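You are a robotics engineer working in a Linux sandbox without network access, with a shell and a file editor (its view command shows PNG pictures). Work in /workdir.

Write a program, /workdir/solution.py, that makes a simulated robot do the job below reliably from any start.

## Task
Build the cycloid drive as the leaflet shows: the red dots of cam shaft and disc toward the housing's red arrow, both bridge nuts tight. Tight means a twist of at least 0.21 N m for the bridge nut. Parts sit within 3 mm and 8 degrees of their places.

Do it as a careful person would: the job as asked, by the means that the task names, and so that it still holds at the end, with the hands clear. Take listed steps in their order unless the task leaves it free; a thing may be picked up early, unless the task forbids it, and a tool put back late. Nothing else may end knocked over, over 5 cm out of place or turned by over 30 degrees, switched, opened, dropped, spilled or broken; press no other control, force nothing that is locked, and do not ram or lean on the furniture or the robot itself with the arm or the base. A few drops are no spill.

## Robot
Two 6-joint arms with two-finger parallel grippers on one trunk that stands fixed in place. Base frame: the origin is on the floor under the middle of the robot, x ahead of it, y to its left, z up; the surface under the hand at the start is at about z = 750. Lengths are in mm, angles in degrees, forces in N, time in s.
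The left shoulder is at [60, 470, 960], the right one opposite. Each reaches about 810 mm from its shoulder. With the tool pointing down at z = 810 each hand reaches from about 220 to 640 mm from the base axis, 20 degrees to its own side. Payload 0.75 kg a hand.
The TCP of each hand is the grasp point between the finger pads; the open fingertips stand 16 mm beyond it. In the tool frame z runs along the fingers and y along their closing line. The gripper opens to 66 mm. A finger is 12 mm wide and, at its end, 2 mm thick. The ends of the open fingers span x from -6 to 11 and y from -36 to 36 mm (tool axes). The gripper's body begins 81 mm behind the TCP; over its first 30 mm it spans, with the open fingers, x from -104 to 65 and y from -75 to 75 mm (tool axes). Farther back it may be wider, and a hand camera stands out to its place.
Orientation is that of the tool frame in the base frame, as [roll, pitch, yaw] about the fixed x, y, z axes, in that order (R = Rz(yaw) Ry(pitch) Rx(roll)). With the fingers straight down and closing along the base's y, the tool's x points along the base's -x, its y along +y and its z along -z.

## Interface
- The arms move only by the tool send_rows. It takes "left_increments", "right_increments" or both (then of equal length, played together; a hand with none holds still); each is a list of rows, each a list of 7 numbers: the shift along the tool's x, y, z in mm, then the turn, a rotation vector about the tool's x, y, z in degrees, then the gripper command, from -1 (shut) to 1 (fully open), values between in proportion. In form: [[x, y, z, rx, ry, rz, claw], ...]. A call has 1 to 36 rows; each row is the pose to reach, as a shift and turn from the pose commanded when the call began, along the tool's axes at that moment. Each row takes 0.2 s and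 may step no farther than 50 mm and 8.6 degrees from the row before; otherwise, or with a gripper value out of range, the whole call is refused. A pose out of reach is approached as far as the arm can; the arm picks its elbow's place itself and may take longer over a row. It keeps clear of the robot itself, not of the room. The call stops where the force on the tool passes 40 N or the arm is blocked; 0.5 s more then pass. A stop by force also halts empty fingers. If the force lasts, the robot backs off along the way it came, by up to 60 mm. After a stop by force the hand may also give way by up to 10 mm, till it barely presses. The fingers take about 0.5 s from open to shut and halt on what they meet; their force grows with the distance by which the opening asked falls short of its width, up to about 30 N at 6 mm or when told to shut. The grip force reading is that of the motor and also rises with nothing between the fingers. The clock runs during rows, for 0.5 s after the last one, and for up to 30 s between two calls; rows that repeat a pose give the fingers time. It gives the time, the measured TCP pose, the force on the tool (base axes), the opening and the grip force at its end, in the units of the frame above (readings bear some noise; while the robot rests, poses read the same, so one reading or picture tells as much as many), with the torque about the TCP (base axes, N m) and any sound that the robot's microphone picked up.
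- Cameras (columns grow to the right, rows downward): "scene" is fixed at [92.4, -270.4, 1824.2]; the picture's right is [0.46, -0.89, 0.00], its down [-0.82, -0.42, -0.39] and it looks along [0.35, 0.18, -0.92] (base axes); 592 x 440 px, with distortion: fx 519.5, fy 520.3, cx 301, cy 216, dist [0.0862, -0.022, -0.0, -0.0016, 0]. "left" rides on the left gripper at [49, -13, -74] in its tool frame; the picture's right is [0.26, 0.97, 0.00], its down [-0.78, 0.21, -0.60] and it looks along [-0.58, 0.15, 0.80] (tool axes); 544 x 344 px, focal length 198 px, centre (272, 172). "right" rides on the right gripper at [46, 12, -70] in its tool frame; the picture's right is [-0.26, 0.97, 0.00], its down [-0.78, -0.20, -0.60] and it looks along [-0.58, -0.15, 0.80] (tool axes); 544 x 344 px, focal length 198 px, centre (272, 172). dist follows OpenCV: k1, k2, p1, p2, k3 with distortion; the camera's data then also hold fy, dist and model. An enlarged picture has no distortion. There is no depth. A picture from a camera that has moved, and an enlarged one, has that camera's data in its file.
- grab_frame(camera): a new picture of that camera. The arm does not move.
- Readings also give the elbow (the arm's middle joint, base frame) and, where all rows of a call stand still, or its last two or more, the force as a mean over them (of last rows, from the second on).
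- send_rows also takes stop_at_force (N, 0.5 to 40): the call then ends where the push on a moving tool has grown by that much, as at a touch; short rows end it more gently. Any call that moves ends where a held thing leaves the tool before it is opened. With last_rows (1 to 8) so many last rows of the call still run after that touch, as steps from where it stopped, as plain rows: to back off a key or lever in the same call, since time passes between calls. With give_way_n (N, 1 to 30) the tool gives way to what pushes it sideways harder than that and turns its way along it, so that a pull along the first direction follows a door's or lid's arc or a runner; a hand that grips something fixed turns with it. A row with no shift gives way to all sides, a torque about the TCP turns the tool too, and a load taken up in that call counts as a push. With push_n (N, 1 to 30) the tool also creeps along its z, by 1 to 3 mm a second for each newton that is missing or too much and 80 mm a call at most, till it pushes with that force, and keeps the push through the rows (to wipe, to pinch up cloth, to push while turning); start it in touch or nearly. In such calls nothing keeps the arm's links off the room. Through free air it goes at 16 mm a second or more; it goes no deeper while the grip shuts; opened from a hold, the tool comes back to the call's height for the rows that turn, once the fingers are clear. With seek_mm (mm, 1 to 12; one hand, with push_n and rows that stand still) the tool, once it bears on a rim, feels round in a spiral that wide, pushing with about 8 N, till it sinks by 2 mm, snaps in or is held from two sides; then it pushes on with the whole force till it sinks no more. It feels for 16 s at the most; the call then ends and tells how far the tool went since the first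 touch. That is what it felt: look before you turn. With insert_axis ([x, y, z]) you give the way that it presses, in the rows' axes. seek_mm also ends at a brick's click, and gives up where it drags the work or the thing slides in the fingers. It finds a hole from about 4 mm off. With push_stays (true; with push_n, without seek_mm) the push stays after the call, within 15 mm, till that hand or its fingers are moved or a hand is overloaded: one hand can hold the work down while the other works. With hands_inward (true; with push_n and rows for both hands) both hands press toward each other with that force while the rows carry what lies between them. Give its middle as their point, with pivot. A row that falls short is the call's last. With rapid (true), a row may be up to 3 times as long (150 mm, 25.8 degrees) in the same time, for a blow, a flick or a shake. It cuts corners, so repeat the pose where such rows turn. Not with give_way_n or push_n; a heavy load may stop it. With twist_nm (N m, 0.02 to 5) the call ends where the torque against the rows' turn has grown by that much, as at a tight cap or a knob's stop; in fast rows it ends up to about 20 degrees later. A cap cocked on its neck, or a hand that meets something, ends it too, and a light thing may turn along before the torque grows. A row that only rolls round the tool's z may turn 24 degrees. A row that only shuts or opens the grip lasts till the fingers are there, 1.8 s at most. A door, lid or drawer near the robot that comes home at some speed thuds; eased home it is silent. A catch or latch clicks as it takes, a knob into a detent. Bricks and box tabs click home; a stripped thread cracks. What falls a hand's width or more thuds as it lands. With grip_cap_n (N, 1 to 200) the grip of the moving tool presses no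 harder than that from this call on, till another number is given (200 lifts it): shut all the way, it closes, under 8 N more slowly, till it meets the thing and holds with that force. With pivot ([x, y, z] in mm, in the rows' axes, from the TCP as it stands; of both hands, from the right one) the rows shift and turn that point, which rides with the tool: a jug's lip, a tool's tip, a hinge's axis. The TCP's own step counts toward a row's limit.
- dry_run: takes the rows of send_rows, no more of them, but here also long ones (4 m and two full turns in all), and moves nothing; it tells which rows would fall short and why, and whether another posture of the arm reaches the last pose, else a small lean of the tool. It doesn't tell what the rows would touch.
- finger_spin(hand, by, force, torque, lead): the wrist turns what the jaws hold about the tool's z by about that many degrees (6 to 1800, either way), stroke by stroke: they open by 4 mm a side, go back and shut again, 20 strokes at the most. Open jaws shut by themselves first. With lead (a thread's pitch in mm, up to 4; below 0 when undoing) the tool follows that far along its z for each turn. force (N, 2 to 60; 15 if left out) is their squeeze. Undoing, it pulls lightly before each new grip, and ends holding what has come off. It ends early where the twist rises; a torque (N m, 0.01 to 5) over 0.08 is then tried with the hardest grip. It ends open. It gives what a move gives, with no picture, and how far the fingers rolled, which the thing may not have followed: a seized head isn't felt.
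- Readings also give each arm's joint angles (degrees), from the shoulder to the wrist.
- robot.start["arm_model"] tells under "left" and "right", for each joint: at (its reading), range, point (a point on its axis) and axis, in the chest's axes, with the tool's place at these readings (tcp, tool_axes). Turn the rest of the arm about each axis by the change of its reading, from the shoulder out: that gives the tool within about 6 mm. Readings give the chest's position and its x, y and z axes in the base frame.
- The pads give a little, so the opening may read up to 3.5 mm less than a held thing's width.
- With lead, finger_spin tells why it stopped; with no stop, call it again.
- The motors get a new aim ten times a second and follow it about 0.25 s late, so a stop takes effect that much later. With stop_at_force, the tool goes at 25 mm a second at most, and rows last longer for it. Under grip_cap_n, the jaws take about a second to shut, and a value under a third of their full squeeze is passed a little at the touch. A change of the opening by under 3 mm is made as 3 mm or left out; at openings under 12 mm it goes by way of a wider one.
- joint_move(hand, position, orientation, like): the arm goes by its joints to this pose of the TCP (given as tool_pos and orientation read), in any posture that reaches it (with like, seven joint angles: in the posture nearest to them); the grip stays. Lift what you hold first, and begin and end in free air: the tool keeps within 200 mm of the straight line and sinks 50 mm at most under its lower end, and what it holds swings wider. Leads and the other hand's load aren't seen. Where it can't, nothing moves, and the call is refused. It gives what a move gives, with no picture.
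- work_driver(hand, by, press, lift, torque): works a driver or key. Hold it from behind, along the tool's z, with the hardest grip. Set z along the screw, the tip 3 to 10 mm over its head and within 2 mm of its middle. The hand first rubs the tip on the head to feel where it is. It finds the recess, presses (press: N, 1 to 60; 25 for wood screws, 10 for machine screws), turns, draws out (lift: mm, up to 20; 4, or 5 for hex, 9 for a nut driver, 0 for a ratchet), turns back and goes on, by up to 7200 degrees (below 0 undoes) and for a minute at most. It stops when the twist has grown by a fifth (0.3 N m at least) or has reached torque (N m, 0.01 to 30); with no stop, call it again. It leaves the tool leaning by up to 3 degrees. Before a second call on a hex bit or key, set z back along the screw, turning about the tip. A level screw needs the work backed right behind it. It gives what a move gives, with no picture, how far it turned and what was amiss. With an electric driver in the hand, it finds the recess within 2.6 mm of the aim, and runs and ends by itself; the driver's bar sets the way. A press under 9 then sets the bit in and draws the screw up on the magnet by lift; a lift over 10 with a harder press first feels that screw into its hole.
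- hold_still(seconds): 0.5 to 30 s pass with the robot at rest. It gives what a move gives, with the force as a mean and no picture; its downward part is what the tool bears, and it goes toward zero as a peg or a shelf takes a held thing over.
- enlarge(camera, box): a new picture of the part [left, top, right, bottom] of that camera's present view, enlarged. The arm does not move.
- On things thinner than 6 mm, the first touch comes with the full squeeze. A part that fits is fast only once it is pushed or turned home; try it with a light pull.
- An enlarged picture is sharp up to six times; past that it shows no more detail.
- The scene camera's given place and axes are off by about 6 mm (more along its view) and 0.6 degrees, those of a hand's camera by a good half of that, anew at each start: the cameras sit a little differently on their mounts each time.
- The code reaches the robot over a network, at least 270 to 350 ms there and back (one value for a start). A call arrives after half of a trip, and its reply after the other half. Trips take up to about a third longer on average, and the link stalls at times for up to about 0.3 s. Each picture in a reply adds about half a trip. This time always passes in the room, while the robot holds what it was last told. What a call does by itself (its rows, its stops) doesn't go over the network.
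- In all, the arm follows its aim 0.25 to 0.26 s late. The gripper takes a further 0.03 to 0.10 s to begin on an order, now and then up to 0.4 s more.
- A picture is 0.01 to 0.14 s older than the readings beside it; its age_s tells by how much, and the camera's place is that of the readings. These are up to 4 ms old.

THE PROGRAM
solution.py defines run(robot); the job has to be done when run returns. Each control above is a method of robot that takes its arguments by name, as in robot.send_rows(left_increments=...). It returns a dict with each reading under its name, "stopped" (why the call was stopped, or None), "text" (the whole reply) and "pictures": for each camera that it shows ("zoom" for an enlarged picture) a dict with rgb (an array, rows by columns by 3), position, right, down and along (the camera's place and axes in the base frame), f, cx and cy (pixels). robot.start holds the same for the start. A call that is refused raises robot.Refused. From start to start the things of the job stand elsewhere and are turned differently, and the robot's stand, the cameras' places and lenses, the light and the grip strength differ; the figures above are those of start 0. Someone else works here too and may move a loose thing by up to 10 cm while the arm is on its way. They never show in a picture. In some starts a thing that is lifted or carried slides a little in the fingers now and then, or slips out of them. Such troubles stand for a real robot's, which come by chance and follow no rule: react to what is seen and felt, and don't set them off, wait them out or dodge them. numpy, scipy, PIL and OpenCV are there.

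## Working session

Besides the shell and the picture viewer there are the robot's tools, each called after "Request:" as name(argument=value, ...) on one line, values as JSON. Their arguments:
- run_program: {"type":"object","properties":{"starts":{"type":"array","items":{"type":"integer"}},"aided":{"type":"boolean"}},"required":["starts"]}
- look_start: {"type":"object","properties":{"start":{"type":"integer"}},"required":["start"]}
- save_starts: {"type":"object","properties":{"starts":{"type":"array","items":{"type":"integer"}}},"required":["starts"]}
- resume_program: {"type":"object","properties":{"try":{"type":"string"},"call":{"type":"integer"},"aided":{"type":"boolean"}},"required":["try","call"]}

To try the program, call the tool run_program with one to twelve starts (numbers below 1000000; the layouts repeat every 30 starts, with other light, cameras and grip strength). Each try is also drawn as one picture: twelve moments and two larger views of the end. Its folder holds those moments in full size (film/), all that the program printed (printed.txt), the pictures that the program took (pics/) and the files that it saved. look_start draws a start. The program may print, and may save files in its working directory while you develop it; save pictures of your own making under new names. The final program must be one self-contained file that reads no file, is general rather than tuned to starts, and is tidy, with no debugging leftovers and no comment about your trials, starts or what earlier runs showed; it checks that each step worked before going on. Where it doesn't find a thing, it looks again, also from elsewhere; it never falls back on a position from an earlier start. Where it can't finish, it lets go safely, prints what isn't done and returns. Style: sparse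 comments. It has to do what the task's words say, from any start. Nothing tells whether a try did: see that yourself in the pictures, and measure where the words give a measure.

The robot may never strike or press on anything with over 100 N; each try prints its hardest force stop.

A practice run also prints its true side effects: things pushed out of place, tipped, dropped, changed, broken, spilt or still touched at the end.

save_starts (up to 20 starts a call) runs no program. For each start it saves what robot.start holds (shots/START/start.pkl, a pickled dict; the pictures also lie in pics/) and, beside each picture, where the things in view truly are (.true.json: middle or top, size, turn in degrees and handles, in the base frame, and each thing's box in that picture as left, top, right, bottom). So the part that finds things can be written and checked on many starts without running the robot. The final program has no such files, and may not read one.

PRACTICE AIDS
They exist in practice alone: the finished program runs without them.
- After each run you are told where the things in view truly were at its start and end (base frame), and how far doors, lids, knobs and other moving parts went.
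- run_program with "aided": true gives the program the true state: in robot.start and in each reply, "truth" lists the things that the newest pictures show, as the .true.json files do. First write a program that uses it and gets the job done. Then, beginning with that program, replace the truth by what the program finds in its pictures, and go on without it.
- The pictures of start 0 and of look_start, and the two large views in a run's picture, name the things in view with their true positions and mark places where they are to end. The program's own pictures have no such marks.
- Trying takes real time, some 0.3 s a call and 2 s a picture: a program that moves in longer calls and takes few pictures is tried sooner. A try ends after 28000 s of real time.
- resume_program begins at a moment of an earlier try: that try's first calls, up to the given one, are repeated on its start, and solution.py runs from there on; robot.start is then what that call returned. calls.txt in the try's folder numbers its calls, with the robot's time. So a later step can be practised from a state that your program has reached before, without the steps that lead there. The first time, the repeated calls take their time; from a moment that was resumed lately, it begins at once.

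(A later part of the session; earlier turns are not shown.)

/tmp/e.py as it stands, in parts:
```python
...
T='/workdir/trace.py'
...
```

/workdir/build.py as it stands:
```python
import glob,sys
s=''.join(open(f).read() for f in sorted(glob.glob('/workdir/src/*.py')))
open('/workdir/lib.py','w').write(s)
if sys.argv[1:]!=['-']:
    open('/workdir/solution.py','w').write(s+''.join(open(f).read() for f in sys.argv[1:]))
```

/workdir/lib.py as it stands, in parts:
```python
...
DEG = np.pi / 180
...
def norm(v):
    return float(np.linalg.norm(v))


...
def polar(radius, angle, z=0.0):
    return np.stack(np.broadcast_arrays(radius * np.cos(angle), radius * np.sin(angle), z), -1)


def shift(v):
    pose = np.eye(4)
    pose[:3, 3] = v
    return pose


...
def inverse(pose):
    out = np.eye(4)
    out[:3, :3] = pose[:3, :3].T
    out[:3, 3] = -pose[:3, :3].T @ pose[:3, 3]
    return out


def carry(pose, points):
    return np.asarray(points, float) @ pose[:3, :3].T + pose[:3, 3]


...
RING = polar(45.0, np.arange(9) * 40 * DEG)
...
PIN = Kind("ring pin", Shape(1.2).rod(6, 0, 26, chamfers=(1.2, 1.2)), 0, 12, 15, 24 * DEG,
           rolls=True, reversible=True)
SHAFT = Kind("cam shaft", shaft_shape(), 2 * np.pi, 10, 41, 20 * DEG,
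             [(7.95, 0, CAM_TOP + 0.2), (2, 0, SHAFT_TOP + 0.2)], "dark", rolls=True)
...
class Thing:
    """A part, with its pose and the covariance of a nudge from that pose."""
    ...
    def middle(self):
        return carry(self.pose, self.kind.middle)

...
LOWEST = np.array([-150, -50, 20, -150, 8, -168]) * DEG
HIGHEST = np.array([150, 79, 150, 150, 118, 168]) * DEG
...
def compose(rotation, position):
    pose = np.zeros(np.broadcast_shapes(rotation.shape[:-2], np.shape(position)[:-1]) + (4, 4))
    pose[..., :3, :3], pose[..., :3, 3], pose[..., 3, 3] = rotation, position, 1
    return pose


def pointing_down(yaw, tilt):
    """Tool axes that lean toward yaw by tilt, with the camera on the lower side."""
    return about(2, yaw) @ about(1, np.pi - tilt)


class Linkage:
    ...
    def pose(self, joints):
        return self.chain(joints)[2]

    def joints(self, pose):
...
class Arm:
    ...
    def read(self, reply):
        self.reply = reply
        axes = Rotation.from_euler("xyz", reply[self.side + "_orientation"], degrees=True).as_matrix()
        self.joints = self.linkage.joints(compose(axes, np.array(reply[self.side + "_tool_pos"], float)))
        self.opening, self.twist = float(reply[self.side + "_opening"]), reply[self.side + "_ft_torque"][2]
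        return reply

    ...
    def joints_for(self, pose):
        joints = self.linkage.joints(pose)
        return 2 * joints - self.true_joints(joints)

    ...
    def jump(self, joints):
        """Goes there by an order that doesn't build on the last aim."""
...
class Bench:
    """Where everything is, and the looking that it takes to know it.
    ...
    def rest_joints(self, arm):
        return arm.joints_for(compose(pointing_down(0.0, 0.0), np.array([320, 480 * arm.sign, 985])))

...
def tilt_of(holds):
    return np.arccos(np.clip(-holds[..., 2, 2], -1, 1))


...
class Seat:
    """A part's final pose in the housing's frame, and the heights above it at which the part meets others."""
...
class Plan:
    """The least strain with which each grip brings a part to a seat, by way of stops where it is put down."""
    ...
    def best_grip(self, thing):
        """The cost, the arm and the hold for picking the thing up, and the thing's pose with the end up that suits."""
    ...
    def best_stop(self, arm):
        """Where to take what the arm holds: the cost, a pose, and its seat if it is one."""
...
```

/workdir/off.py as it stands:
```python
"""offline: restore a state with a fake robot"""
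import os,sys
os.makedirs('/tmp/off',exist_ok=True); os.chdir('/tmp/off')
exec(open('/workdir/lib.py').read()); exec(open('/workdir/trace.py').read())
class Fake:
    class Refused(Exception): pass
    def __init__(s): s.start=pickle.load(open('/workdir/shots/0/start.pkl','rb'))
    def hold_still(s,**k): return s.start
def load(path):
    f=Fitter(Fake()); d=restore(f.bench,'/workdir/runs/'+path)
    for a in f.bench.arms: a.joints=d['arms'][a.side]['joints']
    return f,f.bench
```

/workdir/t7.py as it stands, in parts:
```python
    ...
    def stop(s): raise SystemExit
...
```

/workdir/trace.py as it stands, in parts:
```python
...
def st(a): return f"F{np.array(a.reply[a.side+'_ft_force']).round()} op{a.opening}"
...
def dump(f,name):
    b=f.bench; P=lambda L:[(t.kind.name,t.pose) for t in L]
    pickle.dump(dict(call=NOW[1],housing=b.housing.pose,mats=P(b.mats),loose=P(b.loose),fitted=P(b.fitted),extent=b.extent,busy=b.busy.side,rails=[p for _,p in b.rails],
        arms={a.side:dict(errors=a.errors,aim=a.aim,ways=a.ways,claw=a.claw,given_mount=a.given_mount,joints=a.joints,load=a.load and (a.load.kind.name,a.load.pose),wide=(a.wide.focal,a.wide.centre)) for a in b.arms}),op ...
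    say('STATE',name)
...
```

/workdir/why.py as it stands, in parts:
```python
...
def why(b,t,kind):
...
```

```bash
cd /workdir && for r in runs/035_start{31,42,44,45,46,49} runs/034_*; do echo $r; grep -E "  twist [0-9] |stroke|screw_down" $r/trace.txt | awk '{ if ($3=="twist") printf "%s(%s,%s) ", $5,$4,$NF; else if ($3=="screw_down") printf " => %s\n", $4; else if ($4=="False") printf "|"; }' | sed 's/op//g'; done 2>&1 | head -70
```

```text
runs/035_start31
||||||0.25(3,29.2) 0.33(1,29.2) 0.45(1,29.2)  => True
||||||0.24(3,29.4) 0.32(1,29.4) 0.48(1,29.4) 0.56(1,29.4)  => raised
0.37(1,30.0) 0.27(1,30.0) 0.19(1,29.4) 0.51(1,29.2)  => True
0.52(1,29.7) 0.35(1,30.0)  => True
0.44(1,30.0) 0.28(1,30.0) 0.41(1,29.2)  => True
runs/035_start42
||||||0.34(3,29.2) 0.43(1,29.2)  => True
||||||0.46(3,29.2) 0.47(1,29.5)  => True
0.36(1,29.2) 0.18(1,28.0) 0.21(1,27.2) 0.56(1,27.2)  => True
runs/035_start44
||||||0.27(1,29.1) 0.4(1,29.2) 0.53(1,29.2)  => True
||||||0.26(1,29.2) 0.42(1,29.2) 0.5(1,29.2)  => True
0.24(1,29.9) 0.35(3,29.8) 0.22(1,29.1) 0.32(1,28.7) 0.52(1,28.2)  => True
runs/035_start45
||||||0.2(3,30.0) 0.26(1,30.0) 0.22(1,30.0) 0.32(1,29.1) 0.45(1,29.1) 0.55(1,29.4)  => raised
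0.26(1,30.0) 0.3(1,29.1) 0.42(1,29.4) 0.23(1,28.2)  => raised
0.29(1,30.0) 0.27(1,28.5) 0.72(1,28.2) 0.88(1,28.2)  => True
||||||0.42(3,29.1) 0.64(1,29.4)  => raised
0.44(1,29.4) 0.49(1,29.7)  => True
0.25(1,30.0) 0.21(3,23.1) 0.25(1,18.0) 0.2(1,13.2)  => raised
0.42(1,29.4) 0.39(1,29.7)  => True
0.24(1,30.0) 0.73(3,27.6) 0.89(1,27.3)  => True
0.44(1,29.4) 0.43(1,29.7)  => True
runs/035_start46
||||||0.25(1,29.3) 0.37(1,29.3) 0.44(1,29.4)  => True
||||||0.21(1,29.3) 0.32(1,29.4) 0.35(1,29.6) 0.38(1,30.1)  => True
0.22(1,29.3) 0.41(1,29.6) 0.25(1,29.8) 0.21(1,29.1) 0.34(1,29.0)  => True
runs/035_start49
||||||0.22(3,29.2) 0.32(1,29.2) 0.43(1,29.2) 0.49(1,29.6)  => True
||||||0.24(1,29.1) 0.38(1,29.2) 0.53(1,29.2)  => raised
0.27(1,29.9) 0.35(1,29.9) 0.32(1,29.2) 0.33(1,29.2)  => True
0.47(1,29.4) 0.49(1,29.6)  => True
0.34(1,29.8) 0.25(1,29.9) 0.3(1,29.1) 0.49(1,29.4)  => True
runs/034_start31
runs/034_start40
```

```bash
cd /workdir && sed -n 505,520p runs/035_start47/trace.txt | cut -c1-190; sed -n 546,551p runs/035_start47/trace.txt | cut -c1-190; ls runs/035_start47 | grep -v "^k\|state" ; tail -5 runs/035_start47/calls.txt; sed -n 935,945p runs/035_start47/calls.txt | cut -c1-200
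```

```text
  1484 #734   stroke False 42 [-0.01, 0.1, 0.07] z 8.3 F[2. 1. 2.] op29.6
  1500 #740   descend [0.35 0.32 1.89] F[-2. -2.  3.] op43.5
  1502 #741   grip_again True [ 0.09 -0.38 -0.99] F[-4. -5.  2.] op29.6
  1526 #756   stroke False 42 [-0.01, 0.13, 0.07] z 6.6 F[ 3.  3. -0.] op29.6
  1539 #760   grip_again True [1.7  0.06 0.01] F[ 3.  3. -0.] op29.3
  1563 #775   stroke False 42 [0.09, 0.24, -0.02] z 7.0 F[1. 2. 0.] op29.3
  1580 #781   descend [0.76 0.56 0.3 ] F[-3. -3.  3.] op43.2
  1582 #782   grip_again True [-0.21 -0.6   0.4 ] F[-5. -5.  4.] op29.6
  1589 #787   twist 3 0.37 2.7 F[-4. -4. -4.] op29.6
  1590 #788   twist 1 0.32 2.2 F[-2. -2. -2.] op29.9
  1592 #789   twist 1 0.23 1.7 F[-1. -2. -3.] op30.2
  1594 #791   twist 1 0.25 1.8 F[-1. -2. -2.] op29.6
  1596 #792   twist 1 0.35 2.2 F[-1. -2. -1.] op29.9
  1596 #792   stroke True 42 [-0.05, 0.12, 0.35] z 6.9 F[-1. -2. -1.] op29.9
  1601 #796   see sight_housing housing k148 sc 0.87 sh 0.34 d [-0.01  0.05  0.22  0.23  0.07  0.03]
  1601 #797   see locate bridge nut k149 sc 0.79 sh 1.00 d [-0.04 -0.    1.71  1.12 -1.79 -0.16]
  1860 #931   see grip bridge nut k153 sc 0.82 sh 1.00 d [-1.27  0.5   0.92 -0.44  0.43  0.  ]
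  1866 #934   descend [ 0.94 -0.22 -1.64] F[-2. -2.  2.] op46.7
  1869 #936   grip right bridge nut [ 368. -141.  820.] lean 0 tilt 0 [-1.    0.82  0.13  0.76 -0.64  0.31] F[-1. -1.  7.] op29.6
  1870 #937   twist 1 0.24 1.7 F[5. 3. 3.] op29.3
  1872 #938   twist 1 0.28 1.8 F[ 4.  1. -0.] op29.6
  1876 #941   twist 3 0.22 1.2 F[ 5. -4.  3.] op20.9
calls.txt
end_truth.pkl
film
film.png
pics
printed.txt
solution.py
trace.txt
1044 2038.6 s send_rows
1045 2041.1 s send_rows
1046 2042.1 s joint_move
1047 2046.9 s send_rows
1048 2047.2 s grab_frame
935 1867.3 s send_rows
936 1869.0 s send_rows
937 1870.2 s send_rows
938 1871.5 s send_rows
939 1872.7 s send_rows
940 1874.3 s send_rows
941 1876.0 s send_rows
942 1877.2 s send_rows
943 1878.8 s send_rows
944 1880.8 s send_rows
945 1883.2 s send_rows
```

```bash
cd /workdir && for r in runs/035_start{31,45,49}; do echo $r; grep -B3 -A1 -E "STOPPED" $r/trace.txt | grep -v "raised\|^--" | cut -c1-200; done
```

```text
runs/035_start31
runs/035_start45
  1740 #852   twist 1 0.3 1.8 F[ 0. -2. -2.] op29.1
  1741 #853   twist 1 0.42 2.7 F[10.  8.  6.] op29.4
  1743 #855   twist 1 0.23 1.7 F[-4. -8. -2.] op28.2
  1749 #859 STOPPED send_rows stopped in row 2 (right hand): the held thing left the tool; the commanded pose is now the measured one
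  2083 #1040   twist 3 0.21 1.8 F[ 1. -8.  5.] op23.1
  2085 #1042   twist 1 0.25 1.6 F[ -2. -11.  10.] op18.0
  2086 #1043   twist 1 0.2 1.2 F[ -6. -16.  14.] op13.2
  2089 #1045 STOPPED send_rows stopped in row 1 (right hand): the held thing left the tool; the commanded pose is now the measured one
  2089 #1045 ASTRAY right 2 from [ 48.  37.  88.  -3.  58. -56.] aim [ 50.  36.  86.  -2.  56. -48.] is [ 48.  37.  88.  -3.  59. -54.] rep [ 47.7  25.6   0.   98.9  -2.8  58.8 -54.4] ["right joints a
runs/035_start49
   448 #219   held ring pin k22 sc 0.69 sh 0.72 d [-0.63  0.12  0.1  -0.22 -1.33  0.09]
   448 #219   inspect True [ 3.23  0.06 17.06] [-0.1  0.  -1. ]
   448 #220   see sight_housing housing k23 sc 0.72 sh 0.53 d [-0.61 -0.2  -0.1   0.05 -0.31 -0.04]
   451 #221 STOPPED send_rows stopped in row 6 (left hand): the held thing left the tool; the commanded pose is now the measured one
```

```bash
cd /workdir && for r in runs/035_start{31,45,49}; do echo $r; grep -B4 -A2 -E "screw_down raised" $r/trace.txt | grep -v "^--" | cut -c1-330 | head -24; done; cat runs/035_start31/printed.txt
```

```text
runs/035_start31
  1615 #809   twist 1 0.48 2.9 F[ 1. -3.  0.] op29.4
  1616 #810   twist 1 0.56 3.5 F[-6.  6.  1.] op29.4
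  1616 #810   stroke True 42 [0.04, -0.08, 0.56] z 6.9 F[-6.  6.  1.] op29.4
  1618 #811 SOUND left hand out of reach, approached as far as the arm can: row 1 (row 1: the arm can't take that pose from this posture; short by 0.0 mm and 3.0 degree
  1622 #813   screw_down raised Stopped('a pose was out of reach')
  1622 #813   install DONE bridge nut cpu 123
  1626 #815   see grip bridge nut k122 sc 0.81 sh 1.00 d [0.47 0.43 0.57 0.83 0.26 0.  ]
runs/035_start45
  1715 #838   twist 1 0.45 3.0 F[-7. -8. -1.] op29.1
  1716 #839   twist 1 0.55 3.6 F[5. 5. 2.] op29.4
  1716 #839   stroke True 42 [-0.04, 0.22, 0.55] z 7.9 F[5. 5. 2.] op29.4
  1718 #840 SOUND right hand out of reach, approached as far as the arm can: row 1 (row 1: the arm can't take that pose from this posture; short by 0.0 mm and 4.0 degre
  1722 #842   screw_down raised Stopped('a pose was out of reach')
  1722 #842   install DONE bridge nut cpu 145
  1727 #844   see grip bridge nut k145 sc 0.81 sh 1.00 d [ 0.76  0.83  0.68 -0.18  1.08  0.  ]
  1741 #853   twist 1 0.42 2.7 F[10.  8.  6.] op29.4
  1743 #855   twist 1 0.23 1.7 F[-4. -8. -2.] op28.2
  1749 #859 STOPPED send_rows stopped in row 2 (right hand): the held thing left the tool; the commanded pose is now the measured one
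  1752 #861   stroke raised Stopped('stopped in row 2 (right hand): the held thing left the tool; the commanded pose is now the measured one')
  1752 #861   screw_down raised Stopped('stopped in row 2 (right hand): the held thing left the tool; the commanded pose is now the measured one')
  1752 #861   install DONE bridge nut cpu 146
  1756 #863   see grip bridge nut k146 sc 0.81 sh 1.00 d [ 0.88  1.3   0.61 -0.29  1.04  0.  ]
  2038 #1012   twist 3 0.42 2.8 F[-2. -3. -2.] op29.1
  2039 #1013   twist 1 0.64 3.9 F[-1. -3.  1.] op29.4
  2039 #1013   stroke True 42 [0.03, -0.23, 0.64] z 8.0 F[-1. -3.  1.] op29.4
  2041 #1014 SOUND right hand out of reach, approached as far as the arm can: row 1 (row 1: the arm can't take that pose from this posture; short by 0.0 mm and 4.0 degre
  2045 #1016   screw_down raised Stopped('a pose was out of reach')
  2045 #1016   install DONE bridge nut cpu 149
  2049 #1018   see grip bridge nut k150 sc 0.81 sh 1.00 d [ 0.12  0.05  0.66 -0.14  0.97  0.  ]
  2086 #1043   twist 1 0.2 1.2 F[ -6. -16.  14.] op13.2
  2089 #1045 STOPPED send_rows stopped in row 1 (right hand): the held thing left the tool; the commanded pose is now the measured one
  2089 #1045 ASTRAY right 2 from [ 48.  37.  88.  -3.  58. -56.] aim [ 50.  36.  86.  -2.  56. -48.] is [ 48.  37.  88.  -3.  59. -54.] rep [ 47.7  25.6   0.   98.9  -2.8  58.8 -54.4] ["right joints allow a turn about the tool's z of: [230.0, -120.0]", 'stopped in row 1 (right hand): the held thing left the tool; the commanded p
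runs/035_start49
  2464 #1197   twist 1 0.38 2.5 F[-7.  7. -1.] op29.2
  2466 #1198   twist 1 0.53 3.2 F[-4.  4.  0.] op29.2
  2466 #1198   stroke True 42 [-0.34, -0.11, 0.53] z 4.7 F[-4.  4.  0.] op29.2
  2467 #1199 SOUND left hand out of reach, approached as far as the arm can: row 1 (row 1: the arm can't take that pose from this posture; short by 0.0 mm and 3.0 degree
  2470 #1201   screw_down raised Stopped('a pose was out of reach')
  2470 #1201   install DONE bridge nut cpu 244
  2481 #1204   see grip bridge nut k183 sc 0.85 sh 1.00 d [-0.22  0.07  0.55 -0.22  0.74  0.  ]
The drive is built and both nuts are tight.
```

```bash
cd /workdir && cat runs/035_start40/printed.txt; grep -v "jog\|see sight\|STATE\|line_up\|  held\|descend\|inspect True\|see locate" runs/035_start40/trace.txt | cut -c1-260 | sed -n 1,120p
```

```text
Not done: the ring pins, the cam shaft, the bush, the disc, the flange, the bridge, the nuts; no grip suits the ring pin.
    46 #27   calibrate_arm right True 10 [-0.   -0.16 -0.47  3.82  1.01  0.63]
    83 #42   calibrate_arm left True 17 [ 0.08  0.28 -0.62  0.95  2.21  3.45]
   199 #110 ASTRAY right 8 from [ 15.  28.  81.   7.  69. -87.] aim [ 32.  57.  21.   5.  96. -65.] is [ 32.  55.  26.   5.  94. -66.] rep [ 32.   44.3   0.   37.1   5.5  93.8 -65.7] ["right joints allow a turn about the tool's z of: [240.0, -110.0]"]
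   274 #157   sweep 57 views
   274 #157   collect ['bridge plate'] [(427, -354, 770, 0, 0.92)]
   274 #157   collect ['lobed disc'] [(248, -276, 768, 0, 0.89)]
   274 #157   collect ['output flange'] [(285, -428, 779, 0, 0.78)]
   274 #157   collect ['bush', 'bridge nut'] [(443, 117, 768, 0, 0.9), (426, 192, 766, 0, 0.84), (367, 298, 766, 0, 0.83)]
   274 #157   collect ['stand'] [(295, 118, 761, 0, 0.74)]
   274 #157   collect ['cam shaft'] [(321, 126, 786, 0, 0.69)]
   274 #157   collect ['ring pin'] [(254, 137, 771, 0, 0.74), (368, 191, 771, 0, 0.73), (289, 251, 771, 0, 0.72), (205, 260, 756, 90, 0.71), (283, 308, 771, 0, 0.68), (238, 176, 771, 0, 0.67), (208, 138, 756, 90, 0.66), (412, 311, 771, 0, 0.64), (423, 267, 771
   312 #160   see grip ring pin k0 sc 0.57 sh 1.00 d [ 1.26 -1.04  0.34 -0.38  0.06  0.01]
   320 #164   grip left ring pin [289. 251. 771.] lean 0 tilt 7 [-0.85  0.14  0.37 -0.31 -0.31 -0.17] F[-1.  1.  4.] op10.5
   320 #164   best_stop left 1.0 seat [322. -61. 768.] 0
   320 #164   best_stop left 1.0 seat [322. -61. 768.] 0
   347 #177   wiggle F[0. 2. 2.] op10.5
   347 #177   enter True 8 [-0.48  0.61 -0.49  0.81 -0.48]
   348 #178   press True [-0.41  1.31 -0.13  0.12  0.22] F[  8. -16.  -3.] op10.5
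   348 #179   seat True [ 0.23 -0.04 -0.24  1.28  0.46]
   348 #179   insert True F[  8. -16.  -3.] op10.5
   353 #182   locate (array([ 0.13, -0.18,  0.05]), 0.0) ring pin yaw -134.5 
   360 #184   see grip ring pin k5 sc 0.76 sh 1.00 d [ 0.15  0.96  0.33 -0.01 -0.09  0.  ]
   367 #188   grip left ring pin [423. 267. 771.] lean 0 tilt 14 [ 0.22 -0.06 -0.8  -0.45 -0.19 -0.06] F[-2.  2.  4.] op10.5
   367 #188   best_stop left 1.1 seat [352. -58. 768.] 0
   367 #188   best_stop left 1.1 seat [352. -58. 768.] 0
   387 #199   enter True 8 [-0.45  1.18  4.46  1.04  0.09]
   389 #200   press True [-0.15 -0.28 -0.21  0.39  0.06] F[2. 0. 9.] op10.5
   389 #201   seat True [ 0.41 -0.08  0.43  1.89  0.14]
   389 #201   insert True F[2. 0. 9.] op10.5
   393 #204   locate (array([-0.36, -0.38,  0.05]), 0.1) ring pin yaw -164.9 
   400 #206   see grip ring pin k10 sc 0.76 sh 1.00 d [ 0.62 -0.26  0.35 -0.07  0.01  0.  ]
   407 #210   grip left ring pin [368. 191. 771.] lean 0 tilt 14 [-0.66 -0.3  -1.27 -0.57  0.21 -0.22] F[-4.  3.  1.] op10.5
   407 #210   best_stop left 1.0 seat [300. -83. 768.] 0
   407 #210   best_stop left 1.0 seat [300. -83. 768.] 0
   424 #220   enter True 8 [-0.57  0.72  4.95  0.94 -0.23]
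   426 #221   press True [ 0.28 -0.76 -0.8   0.2   0.03] F[ 2. -6. 11.] op10.5
   426 #222   seat True [ 0.65 -0.87 -0.37  0.81  0.09]
   426 #222   insert True F[ 2. -6. 11.] op10.5
   431 #225   locate (array([-0.42, -0.25, -0.05]), 0.0) ring pin yaw -149.9 
   445 #228   see grip ring pin k15 sc 0.66 sh 1.00 d [ 1.25  0.31 -0.44 -0.16  0.01 -0.  ]
   454 #233   grip right ring pin [254. 137. 771.] lean 0 tilt 21 [-0.49 -1.75 -1.56 -0.13 -0.29 -0.  ] F[ 0.  2. -0.] op10.5
   454 #233   best_stop right 1.2 seat [ 298. -114.  768.] 0
   454 #233   best_stop right 1.2 seat [ 298. -114.  768.] 0
   473 #244   enter True 8 [ 1.06 -0.1   3.64  0.56 -0.04]
   474 #245   press True [1.23 0.12 0.03 0.26 0.22] F[ 2.  3. 12.] op10.5
   474 #246   seat True [0.58 0.57 0.32 0.22 0.08]
   474 #246   insert True F[ 2.  3. 12.] op10.5
   479 #249   locate (array([-0.04, -0.24,  0.28]), 0.2) ring pin yaw -134.9 
   489 #252   see grip ring pin k20 sc 0.74 sh 1.00 d [ 2.63 -1.1   0.03 -0.58 -2.25  0.01]
   496 #256   grip left ring pin [283. 308. 771.] lean 0 tilt 21 [ 0.51  1.   -0.3  -0.44 -0.6  -0.2 ] F[-0.  0.  2.] op10.8
   496 #256   best_stop left 2.4 seat [378. -76. 768.] 0
   496 #256   best_stop left 2.4 seat [378. -76. 768.] 0
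   519 #265   wiggle F[ 0. -0.  4.] op10.5
   519 #265   enter False 8 [ 4.47  0.14  7.68  0.86 -0.06]
   519 #265   seat False [ 4.47  0.14  7.68  0.86 -0.06]
   539 #274   wiggle F[ 2. -3.  1.] op10.5
   539 #274   enter True 8 [ 0.33  0.5  -0.21  0.47 -0.1 ]
   541 #275   press True [0.18 0.51 0.03 0.16 0.12] F[  9. -16.  -4.] op10.5
   541 #276   seat True [ 0.03 -0.31  0.66  0.28  0.3 ]
   541 #276   insert True F[  9. -16.  -4.] op10.5
   545 #279   locate (array([-0.53,  0.22,  0.16]), 1.5) ring pin yaw 75.1 
   554 #281   see grip ring pin k27 sc 0.72 sh 1.00 d [-0.16 -0.58  0.95  0.54  0.12  0.  ]
   562 #286   grip left ring pin [238. 176. 771.] lean 0 tilt 30 [ 0.74  0.77 -0.26  0.02 -0.06 -0.19] F[0. 1. 4.] op10.5
   562 #286   best_stop left 3.9 seat [ 373. -133.  768.] 0
   562 #286   best_stop left 3.9 seat [ 373. -133.  768.] 0
   594 #300   wiggle F[-1.  3.  3.] op10.5
   594 #300   enter True 8 [-1.05  1.98  0.24  0.99 -0.  ]
   596 #301   press True [ 0.3   0.29 -0.42  0.24  0.08] F[-2.  2.  7.] op10.5
   596 #302   seat True [ 0.25 -0.69  0.52  0.43  0.09]
   596 #302   insert True F[-2.  2.  7.] op10.5
   600 #305   locate (array([-0.21,  0.05,  0.67]), 0.5) ring pin yaw 75.1 
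   614 #308   see grip ring pin k32 sc 0.77 sh 1.00 d [ 0.36 -0.32  0.29 -0.14 -0.03 -0.  ]
   623 #313   grip left ring pin [412. 311. 771.] lean 0 tilt 30 [-0.01  0.1   0.91 -0.22 -0.23 -0.16] F[ 1. -1. -0.] op10.5
   623 #313   best_stop left 3.3 seat [ 346. -146.  768.] 0
   623 #313   best_stop left 3.3 seat [ 346. -146.  768.] 0
   647 #322   wiggle F[ 0. -1.  7.] op10.5
   647 #322   enter False 8 [ 0.93 -3.37  6.66  0.69 -0.26]
   647 #322   seat False [ 0.93 -3.37  6.66  0.69 -0.26]
   650 #324   inspect False [ 2.17 -0.2  14.37] [-0.44  0.   -0.9 ]
   650 #324   insert False F[ 1. -1.  3.] op10.5
   650 #324   best_stop left 4.6 seat [ 346. -146.  768.] 0
   670 #336   enter True 8 [-0.86 -0.04  2.72  0.34  0.14]
   672 #337   press True [-0.69 -0.37 -0.49  0.27  0.08] F[-7. 15.  8.] op10.5
   672 #338   seat True [-0.35 -0.92 -0.06  0.93  0.23]
   672 #338   insert True F[-7. 15.  8.] op10.5
   677 #341   locate (array([-0.51,  0.36,  0.11]), 0.1) ring pin yaw 75.2 
   691 #347   study ring pin k40 n2 sc 0.86 [209.11 136.72 756.45] lean 90.0 d [ 1.56 -1.21  0.44 -0.    0.01  0.46]
   699 #348 SOUND left hand out of reach, approached as far as the arm can: row 21 (row 21: the arm would meet the robot's body; short by 7.0 mm and 0.0 degrees)
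   702 #350   grip raised Stopped('a pose was out of reach')
   730 #358   study ring pin k42 n2 sc 0.86 [206.82 258.2  756.53] lean 89.9 d [ 1.51 -1.51  0.51  0.03  0.08 -0.05]
   739 #360   see grip ring pin k44 sc 0.62 sh 0.83 d [ 0.27 -0.91  0.35 -0.    0.01 -0.11]
   741 #361 SOUND left hand out of reach, approached as far as the arm can: row 3 (row 3: the arm would meet the robot's body; short by 3.0 mm and 0.0 degrees)
   744 #363   grip raised Stopped('a pose was out of reach')
   761 #369   study ring pin k45 n2 sc -0.07 [209.11 136.72 756.  ] lean 90.0 d [0. 0. 0. 0. 0. 0.]
   784 #385   sweep 8 views
   804 #393   study ring pin k47 n1 sc 0.74 [188.27  78.06 755.56] lean 89.8 d [ 0.19 -0.6   0.02 -0.35  0.58 -0.4 ]
   804 #393   collect ['ring pin'] [(207, 258, 756, 90, 0.71), (188, 78, 756, 90, 0.58)]
   804 #393   search_near ring pin [209.11 136.72 756.  ]
   828 #401   study ring pin k48 n2 sc 0.84 [206.77 258.37 756.51] lean 90.1 d [-0.05  0.16  0.54 -0.04  0.14  0.05]
   836 #403   see grip ring pin k50 sc 0.62 sh 0.84 d [ 0.27 -1.22  0.47 -0.01  0.28 -0.2 ]
   838 #404 SOUND left hand out of reach, approached as far as the arm can: row 3 (row 3: the arm would meet the robot's body; short by 8.0 mm and 0.0 degrees)
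   842 #406   grip raised Stopped('a pose was out of reach')
   868 #414   study ring pin k51 n2 sc 0.87 [206.96 258.23 756.63] lean 90.0 d [ 0.18 -0.13  0.63  0.02  0.01 -0.04]
   875 #416   see grip ring pin k53 sc 0.67 sh 1.00 d [ 0.09 -0.73  0.94  0.02 -0.36 -0.06]
   882 #420   grip left ring pin [207. 258. 756.] lean 90 tilt 74 [-0.28 -0.39 -1.07 -0.33 -0.03  0.06] F[-2.  3.  3.] op10.5
   882 #420   best_stop left 18.5 spot [369. 169. 764.] 90
   882 #420   best_stop left 18.5 spot [369. 169. 764.] 90
   902 #428   set_down [369.19 169.19 764.  ] 90 0
   916 #432   study ring pin k55 n2 sc 0.71 [362.17 158.73 762.59] lean 90.0 d [ 0.8  -0.12 -1.42 -0.22 -0.15 -0.2 ]
   923 #434   see grip ring pin k57 sc 0.69 sh 1.00 d [-0.22 -0.79  0.29  0.6  -0.6  -0.12]
   930 #438   grip left ring pin [362. 159. 764.] lean 90 tilt 52 [-0.   -0.22 -0.93 -0.01  0.08 -0.2 ] F[-2.  5.  4.] op10.5
   930 #438   best_stop left 8.3 spot [340.  30. 750.] 0
   930 #438   best_stop left 8.3 spot [340.  30. 750.] 0
   951 #447   set_down [340.  30. 750.] 0 0
   962 #450   see grip ring pin k59 sc 0.73 sh 1.00 d [ 1.46  1.01 -0.67 -0.26  0.06 -0.  ]
   970 #454   grip right ring pin [342.  29. 763.] lean 0 tilt 7 [-0.37 -0.56 -1.6  -0.26  0.22  0.05] F[-3. -5.  2.] op10.5
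   970 #454   best_stop right 0.3 seat [ 316. -139.  768.] 0
   970 #454   best_stop right 0.3 seat [ 316. -139.  768.] 0
   982 #460   enter True 8 [ 0.83 -0.04  5.15  0.48 -0.26]
   983 #461   press True [ 1.53  0.94 -0.87  0.09  0.04] F[ 1.  2. 13.] op10.5
```

View /workdir/runs/035_start40/film.png

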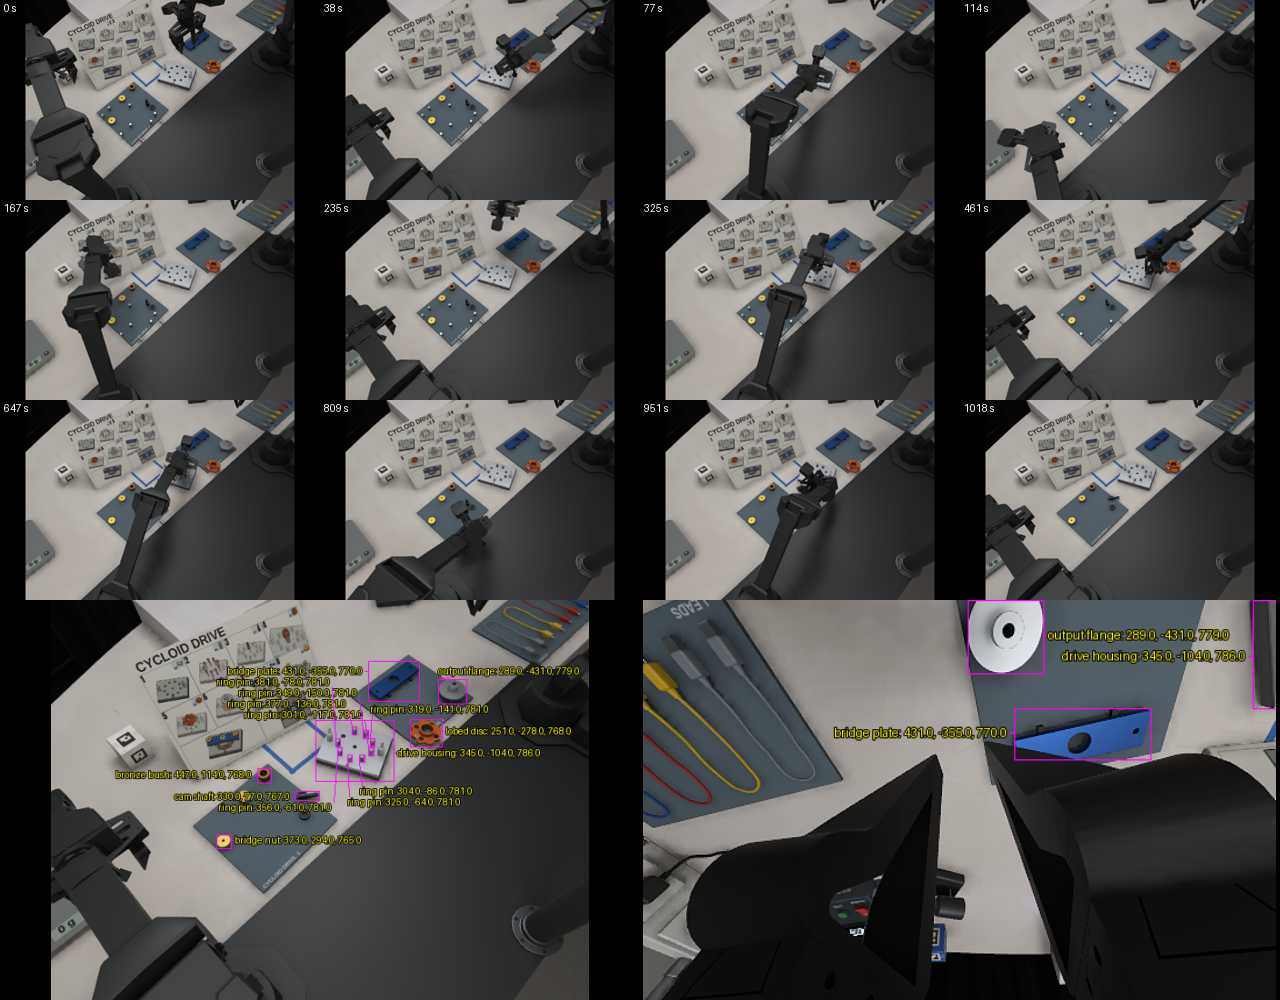

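```bash
cd /workdir && ls runs/035_start40/state_f* && cat > g7.py <<'E'
exec(open('/workdir/why.py').read().split("if __name__")[0])
for name in ('f407','f428'):
    f,b=load('035_start40/state_%s.pkl'%name)
    t=[t for t in b.loose if t.kind is PIN and t.middle[1]>120][0]
    sh=[t for t in b.loose if t.kind is SHAFT][0]
    seats=[s for s in [Seat(hole - 8 * Z, 0, (8,)) for hole in RING] if all(norm(p.pose[:2,3]-s.pose[:2,3])>5 for p in b.fitted)]
    if name=='f428': t.pose=shift(np.array([362.17,158.73,764])-t.middle)@t.pose
    p=Plan(b,t,seats,True); c,arm,hold,pose=p.best_grip(t)
    arm.load=Thing(PIN,inverse(hold)); c2,stop,seat=p.best_stop(arm); arm.load=None
    for lab,T in(('pick',pose@hold),('stop',stop@hold)):
        top=carry(sh.pose,[[0,0,55.7],[0,0,40],[0,0,27]])
        print(name,lab,round(c,1),T[:3,3].round(),round(tilt_of(T)/DEG),'shaft in tool frame',carry(inverse(T),top).round().tolist(),(arm.joints_for(T)/DEG).round())
E
python3 g7.py
```

```text
runs/035_start40/state_f157.pkl
runs/035_start40/state_f182.pkl
runs/035_start40/state_f204.pkl
runs/035_start40/state_f225.pkl
runs/035_start40/state_f249.pkl
runs/035_start40/state_f279.pkl
runs/035_start40/state_f305.pkl
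runs/035_start40/state_f341.pkl
runs/035_start40/state_f350.pkl
runs/035_start40/state_f363.pkl
runs/035_start40/state_f369.pkl
runs/035_start40/state_f406.pkl
runs/035_start40/state_f428.pkl
runs/035_start40/state_f447.pkl
runs/035_start40/state_f465.pklTraceback (most recent call last):
  File "/workdir/g7.py", line 3, in <module>
    f,b=load('035_start40/state_%s.pkl'%name)
        ~~~~^^^^^^^^^^^^^^^^^^^^^^^^^^^^^^^^^
  File "<string>", line 10, in load
  File "<string>", line 111, in restore
FileNotFoundError: [Errno 2] No such file or directory: '/workdir/runs/035_start40/state_f407.pkl'
```

```bash
cd /workdir && cat > t10.py <<'E'

def run(robot):
    b=Bench(robot); a=b.arms[0]
    for x in b.arms: x.jump(b.rest_joints(x))
    out=[]
    def probe(poses):
        j=a.linkage.joints(poses[0]); path=a.linkage.pose(a.aim+np.linspace(0,1,7)[1:,None]*(a.linkage.joints(shift(Z*120)@poses[0])-a.aim))
        P=np.concatenate([path,poses]); st=inverse(a.linkage.pose(a.aim))@P
        rows=np.c_[st[:,:3,3],Rotation.from_matrix(st[:,:3,:3]).as_rotvec(degrees=True),np.full(len(P),-0.4)]
        try: return robot.dry_run(left_increments=rows.tolist())
        except robot.Refused as e: return dict(text='REFUSED '+str(e))
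    first=True
    for yaw in np.arange(0,360,30)*DEG:
        for tilt in (-30,0,25,45):
            for name,P in (('plate',[(300-4*k,200,768) for k in range(30)]),('foot',[np.array([60,470,768])+polar(280-4*k,-20*DEG) for k in range(30)])):
                poses=compose(pointing_down(yaw,tilt*DEG),np.array(P,float))
                j=a.linkage.joints(poses)
                if (np.minimum(j-LOWEST,HIGHEST-j).min(-1)[:10]<0).any(): continue
                r=probe(poses); out.append((name,yaw,tilt,poses,r['text']))
                if first: print({k:v for k,v in r.items()}); first=False
    pickle.dump(out,open('probe.pkl','wb')); print(len(out))
    for o in out[:4]: print(o[4][:700])
E
python3 build.py trace.py t10.py
```

```text
(no output)
```

Request:
run_program(starts=[40], aided=true)

```text
start 40: the program ran to its end; ended at 30 s after 77 calls; force stops 0; side effects: none; picture: runs/036_start40/film.png
truly, at the start (base frame, mm): drive housing middle [345.0, -104.0, 786.0], turned -154.0 degrees; ring pin middle [259.0, 135.0, 771.0], turned 177.0 degrees; ring pin middle [374.0, 188.0, 771.0], turned -154.0 degrees; ring pin middle [212.0, 257.0, 756.0], turned -87.0 degrees; ring pin middle [243.0, 174.0, 771.0], turned -5.0 degrees; ring pin middle [295.0, 249.0, 771.0], turned 89.0 degrees; ring pin middle [419.0, 309.0, 771.0], turned -11.0 degrees; ring pin middle [290.0, 306.0, 771.0], turned -61.0 degrees; ring pin middle [214.0, 135.0, 756.0], turned -87.0 degrees; ring pin middle [429.0, 265.0, 771.0], turned 18.0 degrees; cam shaft middle [323.0, 123.0, 786.0], turned -51.0 degrees; bronze bush middle [447.0, 114.0, 768.0], turned -125.0 degrees; lobed disc middle [251.0, -278.0, 768.0], turned 169.0 degrees; output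 flange middle [289.0, -431.0, 779.0], turned -165.0 degrees; bridge plate middle [431.0, -355.0, 770.0], turned -91.0 degrees; bridge nut middle [373.0, 294.0, 765.0], turned -19.0 degrees
truly, at the end (base frame, mm): drive housing middle [345.0, -104.0, 786.0], turned -154.0 degrees; ring pin middle [259.0, 135.0, 771.0], turned 177.0 degrees; ring pin middle [374.0, 188.0, 771.0], turned -154.0 degrees; ring pin middle [212.0, 257.0, 756.0], turned -87.0 degrees; ring pin middle [243.0, 174.0, 771.0], turned -5.0 degrees; ring pin middle [295.0, 249.0, 771.0], turned 89.0 degrees; ring pin middle [419.0, 309.0, 771.0], turned -11.0 degrees; ring pin middle [290.0, 306.0, 771.0], turned -61.0 degrees; ring pin middle [214.0, 135.0, 756.0], turned -87.0 degrees; ring pin middle [429.0, 265.0, 771.0], turned 18.0 degrees; cam shaft middle [323.0, 123.0, 786.0], turned -51.0 degrees; bronze bush middle [447.0, 114.0, 768.0], turned -125.0 degrees; lobed disc middle [251.0, -278.0, 768.0], turned 169.0 degrees; output flange middle [289.0, -431.0, 779.0], turned -165.0 degrees; bridge plate middle [431.0, -355.0, 770.0], turned -91.0 degrees; bridge nut middle [373.0, 294.0, 765.0], turned -19.0 degrees
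w': -154.0, 'tilt': 0, 'foot_top_z': [758.0, 784.0]}, {'name': 'ring pin', 'centre': [212.0, 257.0, 756.0], 'size': [12.0, 12.0, 26.0], 'yaw': -87.0, 'tilt': 90, 'foot_top_z': [749.0, 763.0]}, {'name': 'ring pin', 'centre': [243.0, 174.0, 771.0], 'size': [12.0, 12.0, 26.0], 'yaw': -5.0, 'tilt': 0, 'foot_top_z': [758.0, 784.0]}, {'name': 'ring pin', 'centre': [295.0, 249.0, 771.0], 'size': [12.0, 12.0, 26.0], 'yaw': 89.0, 'tilt': 0, 'foot_top_z': [758.0, 784.0]}, {'name': 'ring pin', 'centre': [419.0, 309.0, 771.0], 'size': [12.0, 12.0, 26.0], 'yaw': -11.0, 'tilt': 0, 'foot_top_z': [758.0, 784.0]}, {'name': 'ring pin', 'centre': [290.0, 306.0, 771.0], 'size': [12.0, 12.0, 26.0], 'yaw': -61.0, 'tilt': 0, 'foot_top_z': [758.0, 784.0]}, {'name': 'ring pin', 'centre': [214.0, 135.0, 756.0], 'size': [12.0, 12.0, 26.0], 'yaw': -87.0, 'tilt': 90, 'foot_top_z': [748.0, 764.0]}, {'name': 'ring pin', 'centre': [429.0, 265.0, 771.0], 'size': [12.0, 12.0, 26.0], 'yaw': 18.0, 'tilt': 0, 'foot_top_z': [758.0, 784.0]}, {'name': 'cam shaft', 'centre': [323.0, 123.0, 786.0], 'size': [18.0, 18.0, 56.0], 'yaw': -51.0, 'tilt': 0, 'foot_top_z': [758.0, 814.0]}, {'name': 'bronze bush', 'centre': [447.0, 114.0, 768.0], 'size': [30.0, 30.0, 19.0], 'yaw': -125.0, 'tilt': 0, 'foot_top_z': [758.0, 777.0]}, {'name': 'lobed disc', 'centre': [251.0, -278.0, 768.0], 'size': [78.0, 78.0, 20.0], 'yaw': 169.0, 'tilt': 0, 'foot_top_z': [758.0, 778.0]}, {'name': 'output flange', 'centre': [289.0, -431.0, 779.0], 'size': [72.0, 72.0, 43.0], 'yaw': -165.0, 'tilt': 0, 'foot_top_z': [758.0, 801.0]}, {'name': 'bridge plate', 'centre': [431.0, -355.0, 770.0], 'size': [160.0, 46.0, 10.0], 'yaw': -91.0, 'tilt': 0, 'foot_top_z': [765.0, 775.0]}, {'name': 'bridge nut', 'centre': [373.0, 294.0, 765.0], 'size': [31.0,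 31.0, 15.0], 'yaw': -19.0, 'tilt': 0, 'foot_top_z': [758.0, 773.0]}], 'pictures': {}}
75
left hand would fall short: row 36 (row 36: the arm would meet the robot's body; short by 5.0 mm and 0.0 degrees; no clear posture reaches the last pose from here)
every row is in reach
left hand would fall short: row 32, 33, 34, 35, 36 (row 32: the arm would meet the robot's body; short by 6.0 mm and 0.0 degrees; no clear posture reaches the last pose from here)
left hand would fall short: row 36 (row 36: the arm would meet the robot's body; short by 7.0 mm and 0.0 degrees; no clear posture reaches the last pose from here; it does with the tool turned by [-11.0, 11.0, 0.0] degrees about the base axes)
```

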